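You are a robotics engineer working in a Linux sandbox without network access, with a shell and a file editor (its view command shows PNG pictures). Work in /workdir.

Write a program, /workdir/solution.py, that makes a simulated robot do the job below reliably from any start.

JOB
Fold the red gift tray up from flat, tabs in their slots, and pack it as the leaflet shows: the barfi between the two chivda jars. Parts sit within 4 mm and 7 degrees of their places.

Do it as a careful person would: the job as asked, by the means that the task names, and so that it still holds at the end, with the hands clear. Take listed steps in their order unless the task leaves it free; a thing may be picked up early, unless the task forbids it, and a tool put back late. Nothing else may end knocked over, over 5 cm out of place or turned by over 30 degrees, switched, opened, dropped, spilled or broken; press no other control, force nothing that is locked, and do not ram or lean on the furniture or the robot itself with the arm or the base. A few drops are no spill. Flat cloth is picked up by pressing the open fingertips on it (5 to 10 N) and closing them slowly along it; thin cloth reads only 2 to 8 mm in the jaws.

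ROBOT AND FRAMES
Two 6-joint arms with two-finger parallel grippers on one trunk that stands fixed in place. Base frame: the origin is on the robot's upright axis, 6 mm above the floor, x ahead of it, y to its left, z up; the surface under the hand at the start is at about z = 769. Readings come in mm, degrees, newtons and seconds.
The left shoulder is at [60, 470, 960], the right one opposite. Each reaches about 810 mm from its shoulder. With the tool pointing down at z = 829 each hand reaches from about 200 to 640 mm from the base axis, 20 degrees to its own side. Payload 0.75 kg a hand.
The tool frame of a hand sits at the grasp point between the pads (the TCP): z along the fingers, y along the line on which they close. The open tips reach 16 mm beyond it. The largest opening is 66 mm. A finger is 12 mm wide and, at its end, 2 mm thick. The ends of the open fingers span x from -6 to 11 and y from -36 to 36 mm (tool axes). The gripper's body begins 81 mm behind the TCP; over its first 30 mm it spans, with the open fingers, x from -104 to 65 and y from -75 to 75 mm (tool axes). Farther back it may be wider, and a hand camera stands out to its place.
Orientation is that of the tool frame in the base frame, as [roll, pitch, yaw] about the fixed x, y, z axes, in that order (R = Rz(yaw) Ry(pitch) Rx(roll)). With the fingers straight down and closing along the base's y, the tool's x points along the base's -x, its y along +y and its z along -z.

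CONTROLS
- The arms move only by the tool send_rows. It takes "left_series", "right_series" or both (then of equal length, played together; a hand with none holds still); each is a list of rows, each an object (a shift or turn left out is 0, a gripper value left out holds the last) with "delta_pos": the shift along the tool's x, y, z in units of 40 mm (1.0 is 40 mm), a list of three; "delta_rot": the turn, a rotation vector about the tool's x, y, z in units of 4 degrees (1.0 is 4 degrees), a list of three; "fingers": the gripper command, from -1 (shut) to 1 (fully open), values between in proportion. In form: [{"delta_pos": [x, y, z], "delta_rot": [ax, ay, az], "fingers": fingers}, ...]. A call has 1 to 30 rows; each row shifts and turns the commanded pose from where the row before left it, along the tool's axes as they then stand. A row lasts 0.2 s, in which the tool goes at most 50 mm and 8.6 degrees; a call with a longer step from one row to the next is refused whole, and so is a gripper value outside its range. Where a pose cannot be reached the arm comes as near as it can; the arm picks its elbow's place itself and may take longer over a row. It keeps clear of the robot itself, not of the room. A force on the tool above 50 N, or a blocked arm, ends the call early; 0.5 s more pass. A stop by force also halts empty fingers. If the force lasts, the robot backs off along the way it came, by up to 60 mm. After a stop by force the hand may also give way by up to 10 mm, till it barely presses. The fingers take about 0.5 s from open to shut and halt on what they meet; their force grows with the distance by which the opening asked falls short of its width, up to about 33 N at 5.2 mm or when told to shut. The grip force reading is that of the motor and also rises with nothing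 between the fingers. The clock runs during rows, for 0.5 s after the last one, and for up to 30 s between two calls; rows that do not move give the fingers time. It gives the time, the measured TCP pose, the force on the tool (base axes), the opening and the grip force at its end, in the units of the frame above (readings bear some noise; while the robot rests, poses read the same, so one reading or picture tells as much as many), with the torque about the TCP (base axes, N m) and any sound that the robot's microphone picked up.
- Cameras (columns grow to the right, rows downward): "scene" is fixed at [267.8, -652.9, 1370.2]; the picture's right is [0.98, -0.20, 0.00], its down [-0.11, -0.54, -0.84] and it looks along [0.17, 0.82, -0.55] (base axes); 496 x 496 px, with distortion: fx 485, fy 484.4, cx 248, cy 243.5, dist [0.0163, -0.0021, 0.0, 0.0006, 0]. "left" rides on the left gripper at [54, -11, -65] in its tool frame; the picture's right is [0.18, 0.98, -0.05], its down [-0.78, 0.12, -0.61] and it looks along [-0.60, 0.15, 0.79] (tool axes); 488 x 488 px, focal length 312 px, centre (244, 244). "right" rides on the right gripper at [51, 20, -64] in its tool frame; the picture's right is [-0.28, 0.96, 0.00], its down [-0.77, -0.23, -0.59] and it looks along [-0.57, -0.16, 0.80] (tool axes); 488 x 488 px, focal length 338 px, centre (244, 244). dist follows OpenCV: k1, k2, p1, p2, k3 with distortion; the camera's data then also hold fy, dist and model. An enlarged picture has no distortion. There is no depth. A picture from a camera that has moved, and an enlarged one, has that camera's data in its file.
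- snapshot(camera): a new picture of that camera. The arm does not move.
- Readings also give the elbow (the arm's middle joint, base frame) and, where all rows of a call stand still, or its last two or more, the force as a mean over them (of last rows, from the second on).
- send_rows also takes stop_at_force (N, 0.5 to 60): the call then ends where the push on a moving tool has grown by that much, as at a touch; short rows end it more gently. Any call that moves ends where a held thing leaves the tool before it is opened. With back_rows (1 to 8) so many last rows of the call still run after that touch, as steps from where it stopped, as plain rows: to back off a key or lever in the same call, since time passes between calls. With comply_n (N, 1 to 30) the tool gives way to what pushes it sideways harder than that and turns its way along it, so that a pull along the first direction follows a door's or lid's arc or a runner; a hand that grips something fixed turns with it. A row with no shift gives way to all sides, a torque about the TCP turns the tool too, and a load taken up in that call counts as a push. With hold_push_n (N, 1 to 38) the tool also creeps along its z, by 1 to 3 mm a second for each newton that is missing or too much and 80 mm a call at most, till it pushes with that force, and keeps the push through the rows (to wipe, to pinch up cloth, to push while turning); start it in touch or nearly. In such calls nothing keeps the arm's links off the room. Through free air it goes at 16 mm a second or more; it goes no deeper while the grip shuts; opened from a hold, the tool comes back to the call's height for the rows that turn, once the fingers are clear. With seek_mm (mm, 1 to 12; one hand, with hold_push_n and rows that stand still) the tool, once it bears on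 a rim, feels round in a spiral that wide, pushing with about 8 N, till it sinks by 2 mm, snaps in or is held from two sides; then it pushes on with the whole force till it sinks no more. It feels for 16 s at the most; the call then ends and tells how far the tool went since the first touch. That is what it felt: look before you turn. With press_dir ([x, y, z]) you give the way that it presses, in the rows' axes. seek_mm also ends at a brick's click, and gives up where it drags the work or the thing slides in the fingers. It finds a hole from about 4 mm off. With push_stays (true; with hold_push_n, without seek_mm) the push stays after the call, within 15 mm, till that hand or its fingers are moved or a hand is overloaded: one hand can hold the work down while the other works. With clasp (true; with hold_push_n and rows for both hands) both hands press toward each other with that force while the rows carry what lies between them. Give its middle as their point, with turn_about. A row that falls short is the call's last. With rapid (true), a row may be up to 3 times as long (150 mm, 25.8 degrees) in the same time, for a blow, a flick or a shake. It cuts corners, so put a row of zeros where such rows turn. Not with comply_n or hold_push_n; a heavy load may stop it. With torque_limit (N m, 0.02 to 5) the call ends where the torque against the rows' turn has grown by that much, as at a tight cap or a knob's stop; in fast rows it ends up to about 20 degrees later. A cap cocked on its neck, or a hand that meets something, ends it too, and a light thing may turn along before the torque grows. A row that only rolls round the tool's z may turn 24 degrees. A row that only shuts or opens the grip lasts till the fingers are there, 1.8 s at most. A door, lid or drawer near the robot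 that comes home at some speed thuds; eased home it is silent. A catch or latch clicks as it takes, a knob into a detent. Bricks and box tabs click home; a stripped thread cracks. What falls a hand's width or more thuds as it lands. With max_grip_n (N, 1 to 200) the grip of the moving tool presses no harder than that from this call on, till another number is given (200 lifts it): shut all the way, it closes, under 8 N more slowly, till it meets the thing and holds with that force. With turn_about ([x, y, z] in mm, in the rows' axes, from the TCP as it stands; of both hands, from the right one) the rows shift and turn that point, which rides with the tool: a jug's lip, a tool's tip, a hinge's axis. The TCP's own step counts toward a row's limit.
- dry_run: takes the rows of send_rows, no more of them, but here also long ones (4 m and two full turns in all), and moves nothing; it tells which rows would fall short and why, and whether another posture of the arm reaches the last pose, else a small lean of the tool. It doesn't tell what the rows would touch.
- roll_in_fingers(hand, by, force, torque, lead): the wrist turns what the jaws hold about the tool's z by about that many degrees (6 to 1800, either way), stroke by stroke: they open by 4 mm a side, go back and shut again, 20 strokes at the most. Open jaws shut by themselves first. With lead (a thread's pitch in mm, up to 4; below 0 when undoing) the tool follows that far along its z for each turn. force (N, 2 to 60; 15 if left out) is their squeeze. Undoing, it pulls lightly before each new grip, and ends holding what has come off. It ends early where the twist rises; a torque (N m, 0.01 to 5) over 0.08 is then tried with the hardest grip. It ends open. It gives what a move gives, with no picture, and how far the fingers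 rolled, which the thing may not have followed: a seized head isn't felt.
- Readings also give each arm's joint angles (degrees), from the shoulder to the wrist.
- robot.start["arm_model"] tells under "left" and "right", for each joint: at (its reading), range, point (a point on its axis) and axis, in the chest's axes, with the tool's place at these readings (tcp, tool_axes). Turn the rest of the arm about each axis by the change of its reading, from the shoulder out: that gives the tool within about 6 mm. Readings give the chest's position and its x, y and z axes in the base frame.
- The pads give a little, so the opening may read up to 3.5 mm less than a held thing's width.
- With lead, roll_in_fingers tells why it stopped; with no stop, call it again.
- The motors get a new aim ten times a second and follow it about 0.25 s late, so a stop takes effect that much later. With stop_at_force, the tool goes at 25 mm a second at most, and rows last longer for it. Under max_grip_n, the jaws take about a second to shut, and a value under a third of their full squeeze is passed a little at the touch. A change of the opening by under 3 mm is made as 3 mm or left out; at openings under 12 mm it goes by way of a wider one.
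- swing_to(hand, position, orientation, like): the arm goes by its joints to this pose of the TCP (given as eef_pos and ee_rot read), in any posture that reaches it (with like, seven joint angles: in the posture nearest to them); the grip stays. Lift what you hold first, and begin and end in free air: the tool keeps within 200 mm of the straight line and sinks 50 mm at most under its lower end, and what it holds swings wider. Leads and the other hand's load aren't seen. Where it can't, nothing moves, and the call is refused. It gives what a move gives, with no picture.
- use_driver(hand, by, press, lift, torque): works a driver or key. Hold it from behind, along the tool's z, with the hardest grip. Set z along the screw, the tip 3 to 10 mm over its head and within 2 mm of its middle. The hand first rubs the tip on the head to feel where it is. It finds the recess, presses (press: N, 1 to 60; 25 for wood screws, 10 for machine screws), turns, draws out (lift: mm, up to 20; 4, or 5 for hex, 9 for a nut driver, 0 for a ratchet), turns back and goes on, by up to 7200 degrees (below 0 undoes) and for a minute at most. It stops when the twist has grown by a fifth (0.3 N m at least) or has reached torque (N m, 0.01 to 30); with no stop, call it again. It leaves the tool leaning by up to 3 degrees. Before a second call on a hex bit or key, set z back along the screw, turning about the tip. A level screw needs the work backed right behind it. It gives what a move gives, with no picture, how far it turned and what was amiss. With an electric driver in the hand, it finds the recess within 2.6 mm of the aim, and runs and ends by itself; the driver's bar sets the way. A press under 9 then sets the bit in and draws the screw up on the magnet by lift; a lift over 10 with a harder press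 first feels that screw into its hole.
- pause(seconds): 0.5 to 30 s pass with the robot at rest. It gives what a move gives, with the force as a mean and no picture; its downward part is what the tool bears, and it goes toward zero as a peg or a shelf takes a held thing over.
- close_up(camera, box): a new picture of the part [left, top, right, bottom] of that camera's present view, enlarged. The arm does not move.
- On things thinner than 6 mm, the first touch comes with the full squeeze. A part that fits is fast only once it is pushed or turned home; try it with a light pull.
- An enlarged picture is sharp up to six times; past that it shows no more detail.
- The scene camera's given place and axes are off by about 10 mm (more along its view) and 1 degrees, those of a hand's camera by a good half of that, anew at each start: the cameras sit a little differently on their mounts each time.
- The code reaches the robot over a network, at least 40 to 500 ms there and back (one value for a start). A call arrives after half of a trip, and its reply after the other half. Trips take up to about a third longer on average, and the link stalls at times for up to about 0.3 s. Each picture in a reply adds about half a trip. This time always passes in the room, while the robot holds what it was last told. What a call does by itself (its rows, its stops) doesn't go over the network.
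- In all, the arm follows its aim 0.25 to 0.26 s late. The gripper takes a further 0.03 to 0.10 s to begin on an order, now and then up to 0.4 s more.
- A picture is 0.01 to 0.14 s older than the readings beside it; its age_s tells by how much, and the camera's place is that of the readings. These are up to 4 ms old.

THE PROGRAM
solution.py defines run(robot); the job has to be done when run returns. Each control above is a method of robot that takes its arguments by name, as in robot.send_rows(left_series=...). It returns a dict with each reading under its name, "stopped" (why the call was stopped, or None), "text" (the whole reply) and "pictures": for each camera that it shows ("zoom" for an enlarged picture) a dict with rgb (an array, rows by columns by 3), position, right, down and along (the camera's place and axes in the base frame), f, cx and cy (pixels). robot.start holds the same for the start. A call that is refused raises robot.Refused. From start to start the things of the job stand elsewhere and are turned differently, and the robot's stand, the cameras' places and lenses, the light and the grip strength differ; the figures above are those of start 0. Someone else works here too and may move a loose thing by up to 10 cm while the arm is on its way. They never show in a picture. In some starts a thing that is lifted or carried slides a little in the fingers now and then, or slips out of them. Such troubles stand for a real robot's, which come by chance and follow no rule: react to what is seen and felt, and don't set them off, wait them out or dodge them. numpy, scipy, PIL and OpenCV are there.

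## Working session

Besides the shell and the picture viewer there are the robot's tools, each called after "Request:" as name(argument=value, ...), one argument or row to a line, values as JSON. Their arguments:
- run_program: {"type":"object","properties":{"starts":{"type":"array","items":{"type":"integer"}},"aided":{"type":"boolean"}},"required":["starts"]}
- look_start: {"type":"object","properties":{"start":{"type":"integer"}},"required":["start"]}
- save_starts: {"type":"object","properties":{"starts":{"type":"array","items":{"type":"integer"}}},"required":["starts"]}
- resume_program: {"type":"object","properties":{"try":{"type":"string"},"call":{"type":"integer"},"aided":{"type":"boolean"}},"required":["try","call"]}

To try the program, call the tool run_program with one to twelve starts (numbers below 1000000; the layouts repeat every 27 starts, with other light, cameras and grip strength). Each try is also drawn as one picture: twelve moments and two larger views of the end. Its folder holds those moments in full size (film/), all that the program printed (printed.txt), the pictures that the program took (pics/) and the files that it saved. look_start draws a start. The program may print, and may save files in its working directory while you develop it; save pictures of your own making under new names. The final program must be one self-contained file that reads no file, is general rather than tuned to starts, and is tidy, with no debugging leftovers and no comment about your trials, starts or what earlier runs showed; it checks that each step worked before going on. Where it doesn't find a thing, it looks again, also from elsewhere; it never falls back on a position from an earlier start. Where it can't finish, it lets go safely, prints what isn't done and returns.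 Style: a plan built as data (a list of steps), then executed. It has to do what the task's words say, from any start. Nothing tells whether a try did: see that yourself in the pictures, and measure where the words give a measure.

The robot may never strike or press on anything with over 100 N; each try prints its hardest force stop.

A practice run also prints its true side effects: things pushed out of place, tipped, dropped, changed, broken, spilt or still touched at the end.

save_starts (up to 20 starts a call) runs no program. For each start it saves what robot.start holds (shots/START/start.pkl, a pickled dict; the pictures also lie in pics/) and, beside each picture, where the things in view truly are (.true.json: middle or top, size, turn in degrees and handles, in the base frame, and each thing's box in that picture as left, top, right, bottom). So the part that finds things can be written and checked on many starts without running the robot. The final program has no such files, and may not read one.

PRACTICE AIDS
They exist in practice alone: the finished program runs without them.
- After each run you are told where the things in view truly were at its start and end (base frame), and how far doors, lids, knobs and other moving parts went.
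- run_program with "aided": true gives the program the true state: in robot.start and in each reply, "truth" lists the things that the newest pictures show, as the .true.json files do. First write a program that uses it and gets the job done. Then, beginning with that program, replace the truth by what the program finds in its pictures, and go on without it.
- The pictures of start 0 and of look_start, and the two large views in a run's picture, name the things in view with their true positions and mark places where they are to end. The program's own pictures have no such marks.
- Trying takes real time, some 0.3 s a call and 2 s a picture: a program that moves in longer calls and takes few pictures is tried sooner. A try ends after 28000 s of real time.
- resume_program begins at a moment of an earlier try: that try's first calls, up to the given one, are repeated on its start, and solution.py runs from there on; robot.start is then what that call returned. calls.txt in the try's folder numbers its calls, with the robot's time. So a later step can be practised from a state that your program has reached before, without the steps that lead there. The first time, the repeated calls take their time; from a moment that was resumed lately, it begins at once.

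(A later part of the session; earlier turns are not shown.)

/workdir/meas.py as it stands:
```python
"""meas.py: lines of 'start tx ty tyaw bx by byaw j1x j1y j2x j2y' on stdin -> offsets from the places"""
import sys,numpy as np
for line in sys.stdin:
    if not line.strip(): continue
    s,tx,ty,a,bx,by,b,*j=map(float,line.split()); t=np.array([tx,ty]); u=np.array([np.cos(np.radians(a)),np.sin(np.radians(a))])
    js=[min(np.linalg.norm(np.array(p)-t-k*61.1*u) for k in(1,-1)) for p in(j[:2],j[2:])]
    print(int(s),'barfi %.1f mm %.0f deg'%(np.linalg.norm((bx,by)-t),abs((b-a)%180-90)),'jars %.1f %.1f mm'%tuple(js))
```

View /workdir/runs/104_start1006/film.png

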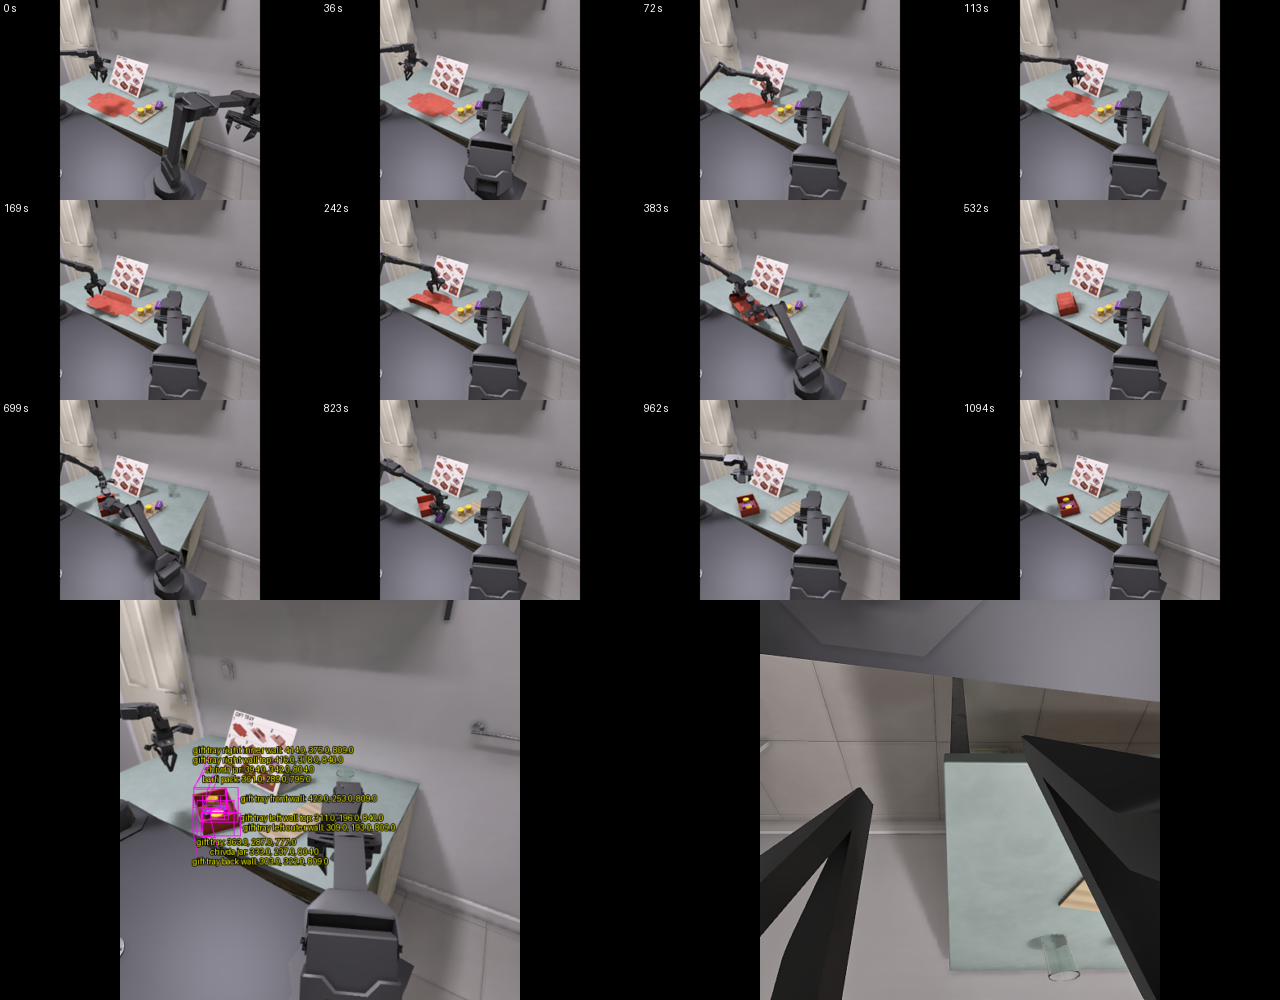

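Request:
run_program(
  starts=[2016,2017,2018,2020,2022,2024],
)

```text
start 2016: the program ran to its end; ended at 1147 s after 564 calls; force stops 0; side effects: none; picture: runs/105_start2016/film.png
truly, at the start (base frame, mm): gift tray middle [434.0, 182.0, 745.0], turned -93.0 degrees; barfi pack middle [447.0, -146.0, 770.0], turned -76.0 degrees; chivda jar middle [258.0, -175.0, 779.0], turned -47.0 degrees; chivda jar middle [378.0, -151.0, 779.0], turned -28.0 degrees; snack board middle [365.0, -170.0, 748.0], turned -76.0 degrees; gift tray front wall middle [333.0, 187.0, 745.0], turned to 0.0 degrees (shut 90.0, open 0.0); gift tray right front ear middle [328.0, 51.0, 745.0], turned to 0.0 degrees (shut 90.0, open 0.0); gift tray right inner wall middle [423.0, -27.0, 745.0], turned to 0.0 degrees (shut 90.0, open 0.0); gift tray right outer wall middle [427.0, 42.0, 745.0], turned to 0.0 degrees (shut 90.0, open 0.0); gift tray right wall top middle [425.0, 7.0, 745.0], turned to 0.0 degrees (shut 90.0, open 0.0); gift tray left front ear middle [342.0, 323.0, 745.0], turned to 0.0 degrees (shut 90.0, open 0.0); gift tray back wall middle [534.0, 177.0, 745.0], turned to 0.0 degrees (shut 90.0, open 0.0); gift tray right back ear middle [526.0, 41.0, 745.0], turned to 0.0 degrees (shut 90.0, open 0.0); gift tray left outer wall middle [441.0, 322.0, 745.0], turned to 0.0 degrees (shut 90.0, open 0.0); press plunger middle [598.0, -332.0, 837.0], turned -136.0 degrees; gift tray left wall top middle [443.0, 357.0, 745.0], turned to 0.0 degrees (shut 90.0, open 0.0)
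truly, at the end (base frame, mm): gift tray middle [331.0, 148.0, 745.0], turned 63.0 degrees; barfi pack middle [331.0, 148.0, 762.0], turned -27.0 degrees; chivda jar middle [302.0, 92.0, 772.0], turned -40.0 degrees; chivda jar middle [359.0, 203.0, 772.0], turned -23.0 degrees; gift tray back wall middle [269.0, 179.0, 776.0], turned to 89.2 degrees (shut 90.0, open 0.0); gift tray left wall top middle [283.0, 54.0, 807.0], turned to 94.3 degrees (shut 90.0, open 0.0); gift tray left inner wall middle [285.0, 57.0, 776.0], turned to 85.0 degrees (shut 90.0, open 0.0); gift tray left outer wall middle [282.0, 51.0, 776.0], turned to 89.6 degrees (shut 90.0, open 0.0); gift tray right wall top middle [379.0, 242.0, 807.0], turned to 93.7 degrees (shut 90.0, open 0.0); gift tray right inner wall middle [377.0, 238.0, 776.0], turned to 85.6 degrees (shut 90.0, open 0.0); gift tray right outer wall middle [380.0, 245.0, 776.0], turned to 89.6 degrees (shut 90.0, open 0.0); snack board middle [365.0, -170.0, 748.0], turned -76.0 degrees; gift tray front wall middle [393.0, 116.0, 776.0], turned to 89.2 degrees (shut 90.0, open 0.0); gift tray right front ear middle [413.0, 224.0, 775.0], turned to 89.6 degrees (shut 90.0, open 0.0); press plunger middle [598.0, -332.0, 837.0], turned -136.0 degrees
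truly, parts that move: gift tray front wall turns from 90 (shut) to 0 (open) degrees: 0 at the start, 0 to 145.7 on the way, 89.2 at the end; gift tray right front ear turns from 90 (shut) to 0 (open) degrees: 0 at the start, -24.2 to 140.5 on the way, 89.6 at the end; gift tray right inner wall turns from 90 (shut) to 0 (open) degrees: 0 at the start, 0 to 141.4 on the way, 85.6 at the end; gift tray right outer wall turns from 90 (shut) to 0 (open) degrees: 0 at the start, -0.1 to 90.5 on the way, 89.6 at the end; gift tray right wall top turns from 90 (shut) to 0 (open) degrees: 0 at the start, -0.4 to 95.1 on the way, 93.7 at the end; gift tray left front ear turns from 90 (shut) to 0 (open) degrees: 0 at the start, -24.2 to 133.2 on the way, 89.6 at the end; gift tray back wall turns from 90 (shut) to 0 (open) degrees: 0 at the start, 0 to 143.2 on the way, 89.2 at the end; gift tray right back ear turns from 90 (shut) to 0 (open) degrees: 0 at the start, -15.1 to 126.4 on the way, 89.6 at the end
The tray is folded and packed.

start 2017: the program ran to its end; ended at 1159 s after 545 calls; force stops 1, the hardest at 55 N; side effects: none; picture: runs/105_start2017/film.png
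truly, at the start (base frame, mm): gift tray middle [464.0, 315.0, 800.0], turned -53.0 degrees; barfi pack middle [576.0, -92.0, 825.0], turned 11.0 degrees; chivda jar middle [353.0, -160.0, 834.0], turned 167.0 degrees; chivda jar middle [492.0, -119.0, 834.0], turned 1.0 degrees; snack board middle [472.0, -130.0, 804.0], turned -85.0 degrees; gift tray front wall middle [384.0, 254.0, 800.0], turned to 0.0 degrees (shut 90.0, open 0.0); gift tray right front ear middle [468.0, 147.0, 800.0], turned to 0.0 degrees (shut 90.0, open 0.0); gift tray left front ear middle [303.0, 363.0, 800.0], turned to 0.0 degrees (shut 90.0, open 0.0); gift tray right outer wall middle [549.0, 204.0, 800.0], turned to 0.0 degrees (shut 90.0, open 0.0); gift tray left outer wall middle [379.0, 427.0, 800.0], turned to 0.0 degrees (shut 90.0, open 0.0); gift tray right wall top middle [570.0, 177.0, 800.0], turned to 0.0 degrees (shut 90.0, open 0.0); gift tray right inner wall middle [591.0, 149.0, 800.0], turned to 0.0 degrees (shut 90.0, open 0.0); gift tray left wall top middle [358.0, 454.0, 800.0], turned to 0.0 degrees (shut 90.0, open 0.0); gift tray left inner wall middle [337.0, 482.0, 800.0], turned to 0.0 degrees (shut 90.0, open 0.0); kitchen roll middle [663.0, -330.0, 914.0], turned 55.0 degrees; gift tray back wall middle [544.0, 377.0, 800.0], turned to 0.0 degrees (shut 90.0, open 0.0)
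truly, at the end (base frame, mm): gift tray middle [379.0, 195.0, 800.0], turned 72.0 degrees; barfi pack middle [379.0, 195.0, 818.0], turned -17.0 degrees; chivda jar middle [397.0, 254.0, 827.0], turned 165.0 degrees; chivda jar middle [361.0, 136.0, 827.0], turned 39.0 degrees; gift tray back wall middle [313.0, 216.0, 832.0], turned to 89.5 degrees (shut 90.0, open 0.0); gift tray right wall top middle [411.0, 295.0, 863.0], turned to 93.6 degrees (shut 90.0, open 0.0); gift tray right outer wall middle [412.0, 298.0, 832.0], turned to 89.6 degrees (shut 90.0, open 0.0); gift tray right inner wall middle [409.0, 291.0, 832.0], turned to 85.7 degrees (shut 90.0, open 0.0); gift tray right front ear middle [447.0, 283.0, 831.0], turned to 89.6 degrees (shut 90.0, open 0.0); snack board middle [472.0, -130.0, 804.0], turned -85.0 degrees; kitchen roll middle [663.0, -330.0, 914.0], turned 55.0 degrees; gift tray left wall top middle [347.0, 94.0, 863.0], turned to 94.3 degrees (shut 90.0, open 0.0); gift tray left inner wall middle [348.0, 98.0, 832.0], turned to 85.1 degrees (shut 90.0, open 0.0); gift tray left outer wall middle [346.0, 91.0, 832.0], turned to 89.6 degrees (shut 90.0, open 0.0); gift tray front wall middle [445.0, 174.0, 832.0], turned to 89.2 degrees (shut 90.0, open 0.0)
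truly, parts that move: gift tray front wall turns from 90 (shut) to 0 (open) degrees: 0 at the start, 0 to 142.8 on the way, 89.2 at the end; gift tray right front ear turns from 90 (shut) to 0 (open) degrees: 0 at the start, -16.4 to 133.6 on the way, 89.6 at the end; gift tray left front ear turns from 90 (shut) to 0 (open) degrees: 0 at the start, -16.4 to 133.4 on the way, 89.6 at the end; gift tray right outer wall turns from 90 (shut) to 0 (open) degrees: 0 at the start, -0.1 to 90.5 on the way, 89.6 at the end; gift tray left outer wall turns from 90 (shut) to 0 (open) degrees: 0 at the start, -0.1 to 91.3 on the way, 89.6 at the end; gift tray right wall top turns from 90 (shut) to 0 (open) degrees: 0 at the start, -2.1 to 95.1 on the way, 93.6 at the end; gift tray right inner wall turns from 90 (shut) to 0 (open) degrees: 0 at the start, 0 to 136.8 on the way, 85.7 at the end; gift tray left wall top turns from 90 (shut) to 0 (open) degrees: 0 at the start, -0.5 to 95.1 on the way, 94.3 at the end
The tray is folded and packed.

start 2018: the program ran to its end; ended at 1087 s after 613 calls; force stops 0; side effects: none; picture: runs/105_start2018/film.png
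truly, at the start (base frame, mm): gift tray middle [437.0, 271.0, 776.0], turned -61.0 degrees; barfi pack middle [545.0, -196.0, 801.0], turned -46.0 degrees; chivda jar middle [335.0, -150.0, 810.0], turned -175.0 degrees; chivda jar middle [449.0, -197.0, 810.0], turned 48.0 degrees; gift tray right front ear middle [416.0, 104.0, 776.0], turned to 0.0 degrees (shut 90.0, open 0.0); gift tray front wall middle [349.0, 223.0, 776.0], turned to 0.0 degrees (shut 90.0, open 0.0); snack board middle [443.0, -166.0, 780.0], turned -98.0 degrees; gift tray right outer wall middle [505.0, 149.0, 776.0], turned to 0.0 degrees (shut 90.0, open 0.0); gift tray right wall top middle [522.0, 118.0, 776.0], turned to 0.0 degrees (shut 90.0, open 0.0); gift tray right inner wall middle [538.0, 88.0, 776.0], turned to 0.0 degrees (shut 90.0, open 0.0); gift tray left front ear middle [284.0, 343.0, 776.0], turned to 0.0 degrees (shut 90.0, open 0.0); gift tray right back ear middle [590.0, 200.0, 776.0], turned to 0.0 degrees (shut 90.0, open 0.0); gift tray back wall middle [525.0, 320.0, 776.0], turned to 0.0 degrees (shut 90.0, open 0.0); gift tray left outer wall middle [369.0, 394.0, 776.0], turned to 0.0 degrees (shut 90.0, open 0.0); gift tray left wall top middle [353.0, 425.0, 776.0], turned to 0.0 degrees (shut 90.0, open 0.0); gift tray left inner wall middle [336.0, 455.0, 776.0], turned to 0.0 degrees (shut 90.0, open 0.0)
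truly, at the end (base frame, mm): gift tray middle [370.0, 163.0, 776.0], turned 61.0 degrees; barfi pack middle [369.0, 162.0, 794.0], turned -28.0 degrees; chivda jar middle [398.0, 215.0, 803.0], turned -173.0 degrees; chivda jar middle [340.0, 108.0, 803.0], turned 51.0 degrees; gift tray back wall middle [309.0, 196.0, 808.0], turned to 89.2 degrees (shut 90.0, open 0.0); gift tray left wall top middle [320.0, 70.0, 839.0], turned to 94.5 degrees (shut 90.0, open 0.0); gift tray left outer wall middle [318.0, 67.0, 808.0], turned to 89.6 degrees (shut 90.0, open 0.0); gift tray left inner wall middle [321.0, 74.0, 808.0], turned to 84.8 degrees (shut 90.0, open 0.0); gift tray right wall top middle [420.0, 255.0, 839.0], turned to 93.7 degrees (shut 90.0, open 0.0); gift tray right inner wall middle [418.0, 252.0, 808.0], turned to 85.6 degrees (shut 90.0, open 0.0); snack board middle [443.0, -166.0, 780.0], turned -98.0 degrees; gift tray right outer wall middle [422.0, 258.0, 808.0], turned to 89.6 degrees (shut 90.0, open 0.0); gift tray front wall middle [431.0, 129.0, 808.0], turned to 89.2 degrees (shut 90.0, open 0.0)
truly, parts that move: gift tray right front ear turns from 90 (shut) to 0 (open) degrees: 0 at the start, -20.1 to 133.1 on the way, 89.6 at the end; gift tray front wall turns from 90 (shut) to 0 (open) degrees: 0 at the start, 0 to 144.4 on the way, 89.2 at the end; gift tray right outer wall turns from 90 (shut) to 0 (open) degrees: 0 at the start, -0.1 to 90.5 on the way, 89.6 at the end; gift tray right wall top turns from 90 (shut) to 0 (open) degrees: 0 at the start, -0.6 to 95.1 on the way, 93.7 at the end; gift tray right inner wall turns from 90 (shut) to 0 (open) degrees: 0 at the start, 0 to 136.5 on the way, 85.6 at the end; gift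 tray left front ear turns from 90 (shut) to 0 (open) degrees: 0 at the start, -20.1 to 133.1 on the way, 89.6 at the end; gift tray right back ear turns from 90 (shut) to 0 (open) degrees: 0 at the start, -19 to 132.6 on the way, 89.6 at the end; gift tray back wall turns from 90 (shut) to 0 (open) degrees: 0 at the start, 0 to 145.4 on the way, 89.2 at the end
The tray is folded and packed.

start 2020: the program ran to its end; ended at 1077 s after 575 calls; force stops 0; side effects: none; picture: runs/105_start2020/film.png
truly, at the start (base frame, mm): gift tray middle [453.0, 68.0, 782.0], turned -87.0 degrees; barfi pack middle [582.0, -321.0, 805.0], turned -68.0 degrees; chivda jar middle [400.0, -328.0, 815.0], turned -176.0 degrees; chivda jar middle [510.0, -326.0, 815.0], turned 177.0 degrees; gift tray front wall middle [353.0, 64.0, 782.0], turned to 0.0 degrees (shut 90.0, open 0.0); gift tray right front ear middle [360.0, -72.0, 782.0], turned to 0.0 degrees (shut 90.0, open 0.0); gift tray right outer wall middle [460.0, -72.0, 782.0], turned to 0.0 degrees (shut 90.0, open 0.0); gift tray left front ear middle [348.0, 200.0, 782.0], turned to 0.0 degrees (shut 90.0, open 0.0); gift tray right wall top middle [461.0, -107.0, 782.0], turned to 0.0 degrees (shut 90.0, open 0.0); gift tray left outer wall middle [447.0, 208.0, 782.0], turned to 0.0 degrees (shut 90.0, open 0.0); gift tray right inner wall middle [463.0, -141.0, 782.0], turned to 0.0 degrees (shut 90.0, open 0.0); gift tray back wall middle [554.0, 73.0, 782.0], turned to 0.0 degrees (shut 90.0, open 0.0); gift tray left wall top middle [446.0, 243.0, 782.0], turned to 0.0 degrees (shut 90.0, open 0.0); snack board middle [487.0, -340.0, 785.0], turned -85.0 degrees; gift tray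 right back ear middle [559.0, -63.0, 782.0], turned to 0.0 degrees (shut 90.0, open 0.0); gift tray left inner wall middle [444.0, 277.0, 782.0], turned to 0.0 degrees (shut 90.0, open 0.0)
truly, at the end (base frame, mm): gift tray middle [389.0, 145.0, 782.0], turned 134.0 degrees; barfi pack middle [390.0, 146.0, 799.0], turned -136.0 degrees; chivda jar middle [347.0, 190.0, 809.0], turned -180.0 degrees; chivda jar middle [432.0, 102.0, 809.0], turned 174.0 degrees; gift tray right wall top middle [316.0, 221.0, 844.0], turned to 93.8 degrees (shut 90.0, open 0.0); gift tray right front ear middle [344.0, 248.0, 812.0], turned to 89.6 degrees (shut 90.0, open 0.0); gift tray right outer wall middle [314.0, 224.0, 813.0], turned to 89.6 degrees (shut 90.0, open 0.0); gift tray right inner wall middle [319.0, 219.0, 813.0], turned to 85.6 degrees (shut 90.0, open 0.0); kitchen roll middle [487.0, -573.0, 895.0], turned 40.0 degrees; snack board middle [487.0, -340.0, 785.0], turned -85.0 degrees; gift tray front wall middle [439.0, 193.0, 813.0], turned to 89.2 degrees (shut 90.0, open 0.0); gift tray back wall middle [339.0, 97.0, 813.0], turned to 89.3 degrees (shut 90.0, open 0.0); press plunger middle [618.0, -525.0, 864.0], turned -92.0 degrees; gift tray left wall top middle [462.0, 69.0, 844.0], turned to 94.7 degrees (shut 90.0, open 0.0); gift tray left front ear middle [489.0, 96.0, 812.0], turned to 89.6 degrees (shut 90.0, open 0.0); gift tray left inner wall middle [459.0, 72.0, 813.0], turned to 84.6 degrees (shut 90.0, open 0.0)
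truly, parts that move: gift tray front wall turns from 90 (shut) to 0 (open) degrees: 0 at the start, 0 to 143.3 on the way, 89.2 at the end; gift tray right front ear turns from 90 (shut) to 0 (open) degrees: 0 at the start, -18.1 to 133.4 on the way, 89.6 at the end; gift tray right outer wall turns from 90 (shut) to 0 (open) degrees: 0 at the start, -0.2 to 90.5 on the way, 89.6 at the end; gift tray left front ear turns from 90 (shut) to 0 (open) degrees: 0 at the start, -18.1 to 133.6 on the way, 89.6 at the end; gift tray right wall top turns from 90 (shut) to 0 (open) degrees: 0 at the start, -0.6 to 95 on the way, 93.8 at the end; gift tray left outer wall turns from 90 (shut) to 0 (open) degrees: 0 at the start, -0.1 to 93.5 on the way, 89.6 at the end; gift tray right inner wall turns from 90 (shut) to 0 (open) degrees: 0 at the start, 0 to 136 on the way, 85.6 at the end; gift tray back wall turns from 90 (shut) to 0 (open) degrees: 0 at the start, 0 to 144.6 on the way, 89.3 at the end
The tray is folded and packed.

start 2022: the program ran to its end; ended at 1029 s after 582 calls; force stops 0; side effects: none; picture: runs/105_start2022/film.png
truly, at the start (base frame, mm): gift tray middle [484.0, 192.0, 745.0], turned -89.0 degrees; barfi pack middle [557.0, -142.0, 770.0], turned 110.0 degrees; chivda jar middle [338.0, -121.0, 779.0], turned 47.0 degrees; chivda jar middle [458.0, -116.0, 779.0], turned -81.0 degrees; snack board middle [448.0, -141.0, 748.0], turned -98.0 degrees; gift tray front wall middle [384.0, 191.0, 745.0], turned to 0.0 degrees (shut 90.0, open 0.0); gift tray right front ear middle [387.0, 55.0, 745.0], turned to 0.0 degrees (shut 90.0, open 0.0); gift tray right inner wall middle [487.0, -17.0, 745.0], turned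 to 0.0 degrees (shut 90.0, open 0.0); gift tray right outer wall middle [486.0, 52.0, 745.0], turned to 0.0 degrees (shut 90.0, open 0.0); gift tray right wall top middle [487.0, 17.0, 745.0], turned to 0.0 degrees (shut 90.0, open 0.0); gift tray left front ear middle [383.0, 327.0, 745.0], turned to 0.0 degrees (shut 90.0, open 0.0); gift tray left outer wall middle [482.0, 332.0, 745.0], turned to 0.0 degrees (shut 90.0, open 0.0); gift tray right back ear middle [585.0, 57.0, 745.0], turned to 0.0 degrees (shut 90.0, open 0.0); gift tray back wall middle [585.0, 193.0, 745.0], turned to 0.0 degrees (shut 90.0, open 0.0); gift tray left wall top middle [482.0, 367.0, 745.0], turned to 0.0 degrees (shut 90.0, open 0.0); gift tray left inner wall middle [481.0, 401.0, 745.0], turned to 0.0 degrees (shut 90.0, open 0.0)
truly, at the end (base frame, mm): gift tray middle [400.0, 167.0, 745.0], turned 118.0 degrees; barfi pack middle [400.0, 166.0, 762.0], turned 29.0 degrees; chivda jar middle [371.0, 221.0, 772.0], turned 45.0 degrees; chivda jar middle [430.0, 113.0, 772.0], turned -81.0 degrees; gift tray right wall top middle [350.0, 259.0, 807.0], turned to 93.7 degrees (shut 90.0, open 0.0); gift tray back wall middle [339.0, 134.0, 776.0], turned to 89.6 degrees (shut 90.0, open 0.0); gift tray right outer wall middle [348.0, 262.0, 776.0], turned to 89.6 degrees (shut 90.0, open 0.0); gift tray right inner wall middle [352.0, 256.0, 776.0], turned to 85.7 degrees (shut 90.0, open 0.0); kitchen roll middle [630.0, -404.0, 858.0], turned -61.0 degrees; gift tray left back ear middle [416.0, 56.0, 775.0], turned to 89.6 degrees (shut 90.0, open 0.0); gift tray left wall top middle [450.0, 74.0, 807.0], turned to 93.8 degrees (shut 90.0, open 0.0); snack board middle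 [448.0, -141.0, 748.0], turned -98.0 degrees; gift tray left inner wall middle [448.0, 78.0, 776.0], turned to 85.5 degrees (shut 90.0, open 0.0); gift tray front wall middle [461.0, 200.0, 776.0], turned to 89.3 degrees (shut 90.0, open 0.0); gift tray left outer wall middle [451.0, 71.0, 776.0], turned to 89.6 degrees (shut 90.0, open 0.0); gift tray left front ear middle [483.0, 92.0, 775.0], turned to 89.6 degrees (shut 90.0, open 0.0)
truly, parts that move: gift tray front wall turns from 90 (shut) to 0 (open) degrees: 0 at the start, 0 to 145.2 on the way, 89.3 at the end; gift tray right front ear turns from 90 (shut) to 0 (open) degrees: 0 at the start, -23.4 to 133 on the way, 89.6 at the end; gift tray right inner wall turns from 90 (shut) to 0 (open) degrees: 0 at the start, -0.1 to 136.9 on the way, 85.7 at the end; gift tray right outer wall turns from 90 (shut) to 0 (open) degrees: 0 at the start, -0.1 to 90.5 on the way, 89.6 at the end; gift tray right wall top turns from 90 (shut) to 0 (open) degrees: 0 at the start, -0.2 to 95.1 on the way, 93.7 at the end; gift tray left front ear turns from 90 (shut) to 0 (open) degrees: 0 at the start, -23.4 to 133.2 on the way, 89.6 at the end; gift tray left outer wall turns from 90 (shut) to 0 (open) degrees: 0 at the start, -0.1 to 95.6 on the way, 89.6 at the end; gift tray right back ear turns from 90 (shut) to 0 (open) degrees: 0 at the start, -10.7 to 125.3 on the way, 89.6 at the end
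The tray is folded and packed.

start 2024: the program ran to its end; ended at 1183 s after 666 calls; force stops 0; side effects: none; picture: runs/105_start2024/film.png
truly, at the start (base frame, mm): gift tray middle [456.0, 303.0, 767.0], turned -71.0 degrees; barfi pack middle [560.0, -118.0, 792.0], turned 12.0 degrees; chivda jar middle [392.0, -71.0, 801.0], turned -37.0 degrees; chivda jar middle [451.0, -105.0, 801.0], turned -70.0 degrees; gift tray front wall middle [361.0, 270.0, 767.0], turned to 0.0 degrees (shut 90.0, open 0.0); gift tray right front ear middle [407.0, 142.0, 767.0], turned to 0.0 degrees (shut 90.0, open 0.0); snack board middle [470.0, -97.0, 771.0], turned -105.0 degrees; gift tray right outer wall middle [502.0, 171.0, 767.0], turned to 0.0 degrees (shut 90.0, open 0.0); gift tray right wall top middle [514.0, 138.0, 767.0], turned to 0.0 degrees (shut 90.0, open 0.0); gift tray right inner wall middle [525.0, 105.0, 767.0], turned to 0.0 degrees (shut 90.0, open 0.0); gift tray left front ear middle [318.0, 399.0, 767.0], turned to 0.0 degrees (shut 90.0, open 0.0); gift tray back wall middle [551.0, 336.0, 767.0], turned to 0.0 degrees (shut 90.0, open 0.0); gift tray right back ear middle [595.0, 207.0, 767.0], turned to 0.0 degrees (shut 90.0, open 0.0); gift tray left outer wall middle [410.0, 435.0, 767.0], turned to 0.0 degrees (shut 90.0, open 0.0); gift tray left wall top middle [399.0, 468.0, 767.0], turned to 0.0 degrees (shut 90.0, open 0.0); gift tray left back ear middle [505.0, 464.0, 767.0], turned to 0.0 degrees (shut 90.0, open 0.0)
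truly, at the end (base frame, mm): gift tray middle [358.0, 246.0, 767.0], turned 55.0 degrees; barfi pack middle [358.0, 245.0, 785.0], turned 145.0 degrees; chivda jar middle [391.0, 296.0, 794.0], turned -81.0 degrees; chivda jar middle [321.0, 196.0, 794.0], turned -77.0 degrees; press plunger middle [626.0, -365.0, 848.0], turned 126.0 degrees; snack board middle [470.0, -97.0, 771.0], turned -105.0 degrees; gift tray right back ear middle [387.0, 354.0, 798.0], turned to 89.6 degrees (shut 90.0, open 0.0); gift tray back wall middle [301.0, 286.0, 799.0], turned to 89.2 degrees (shut 90.0, open 0.0)
truly, parts that move: gift tray front wall turns from 90 (shut) to 0 (open) degrees: 0 at the start, 0 to 143.8 on the way, 89.2 at the end; gift tray right front ear turns from 90 (shut) to 0 (open) degrees: 0 at the start, -19.4 to 133.2 on the way, 89.6 at the end; gift tray right outer wall turns from 90 (shut) to 0 (open) degrees: 0 at the start, -0.1 to 90.5 on the way, 89.6 at the end; gift tray right wall top turns from 90 (shut) to 0 (open) degrees: 0 at the start, -0.6 to 95.1 on the way, 93.6 at the end; gift tray right inner wall turns from 90 (shut) to 0 (open) degrees: 0 at the start, 0 to 135.7 on the way, 85.7 at the end; gift tray left front ear turns from 90 (shut) to 0 (open) degrees: 0 at the start, -19.4 to 133.2 on the way, 89.6 at the end; gift tray back wall turns from 90 (shut) to 0 (open) degrees: 0 at the start, 0 to 139.9 on the way, 89.2 at the end; gift tray right back ear turns from 90 (shut) to 0 (open) degrees: 0 at the start, -13 to 133.1 on the way, 89.6 at the end
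The tray is folded and packed.
```

```bash
cd /workdir && python3 meas.py <<'E'
2016 331 148 63 331 148 -27 302 92 359 203
2017 379 195 72 379 195 -17 397 254 361 136
2018 370 163 61 369 162 -28 398 215 340 108
2020 389 145 134 390 146 -136 347 190 432 102
2022 400 167 118 400 166 29 371 221 430 113
2024 358 246 55 358 245 145 391 296 321 196
E
python3 - <<'E'
import glob,cv2,numpy as np,os
os.makedirs('pics',exist_ok=True); ims=[]
for d in sorted(glob.glob('runs/105_*')):
    f=max(glob.glob(d+'/pics/*left.png'),key=lambda f:int(f.split('/')[-1].split('_')[0])); im=cv2.resize(cv2.imread(f),(488,488))
    cv2.putText(im,d[-4:],(8,24),0,0.8,(0,255,255),2); ims.append(im)
cv2.imwrite('pics/end105.png',np.vstack([np.hstack(ims[:3]),np.hstack(ims[3:])]))
E
```

```text
2016 barfi 0.0 mm 0 deg jars 2.0 0.6 mm
2017 barfi 0.0 mm 1 deg jars 1.3 1.3 mm
2018 barfi 1.4 mm 1 deg jars 2.2 1.6 mm
2020 barfi 1.4 mm 0 deg jars 1.1 1.1 mm
2022 barfi 1.0 mm 1 deg jars 0.3 1.3 mm
2024 barfi 1.0 mm 0 deg jars 2.0 2.0 mm
```

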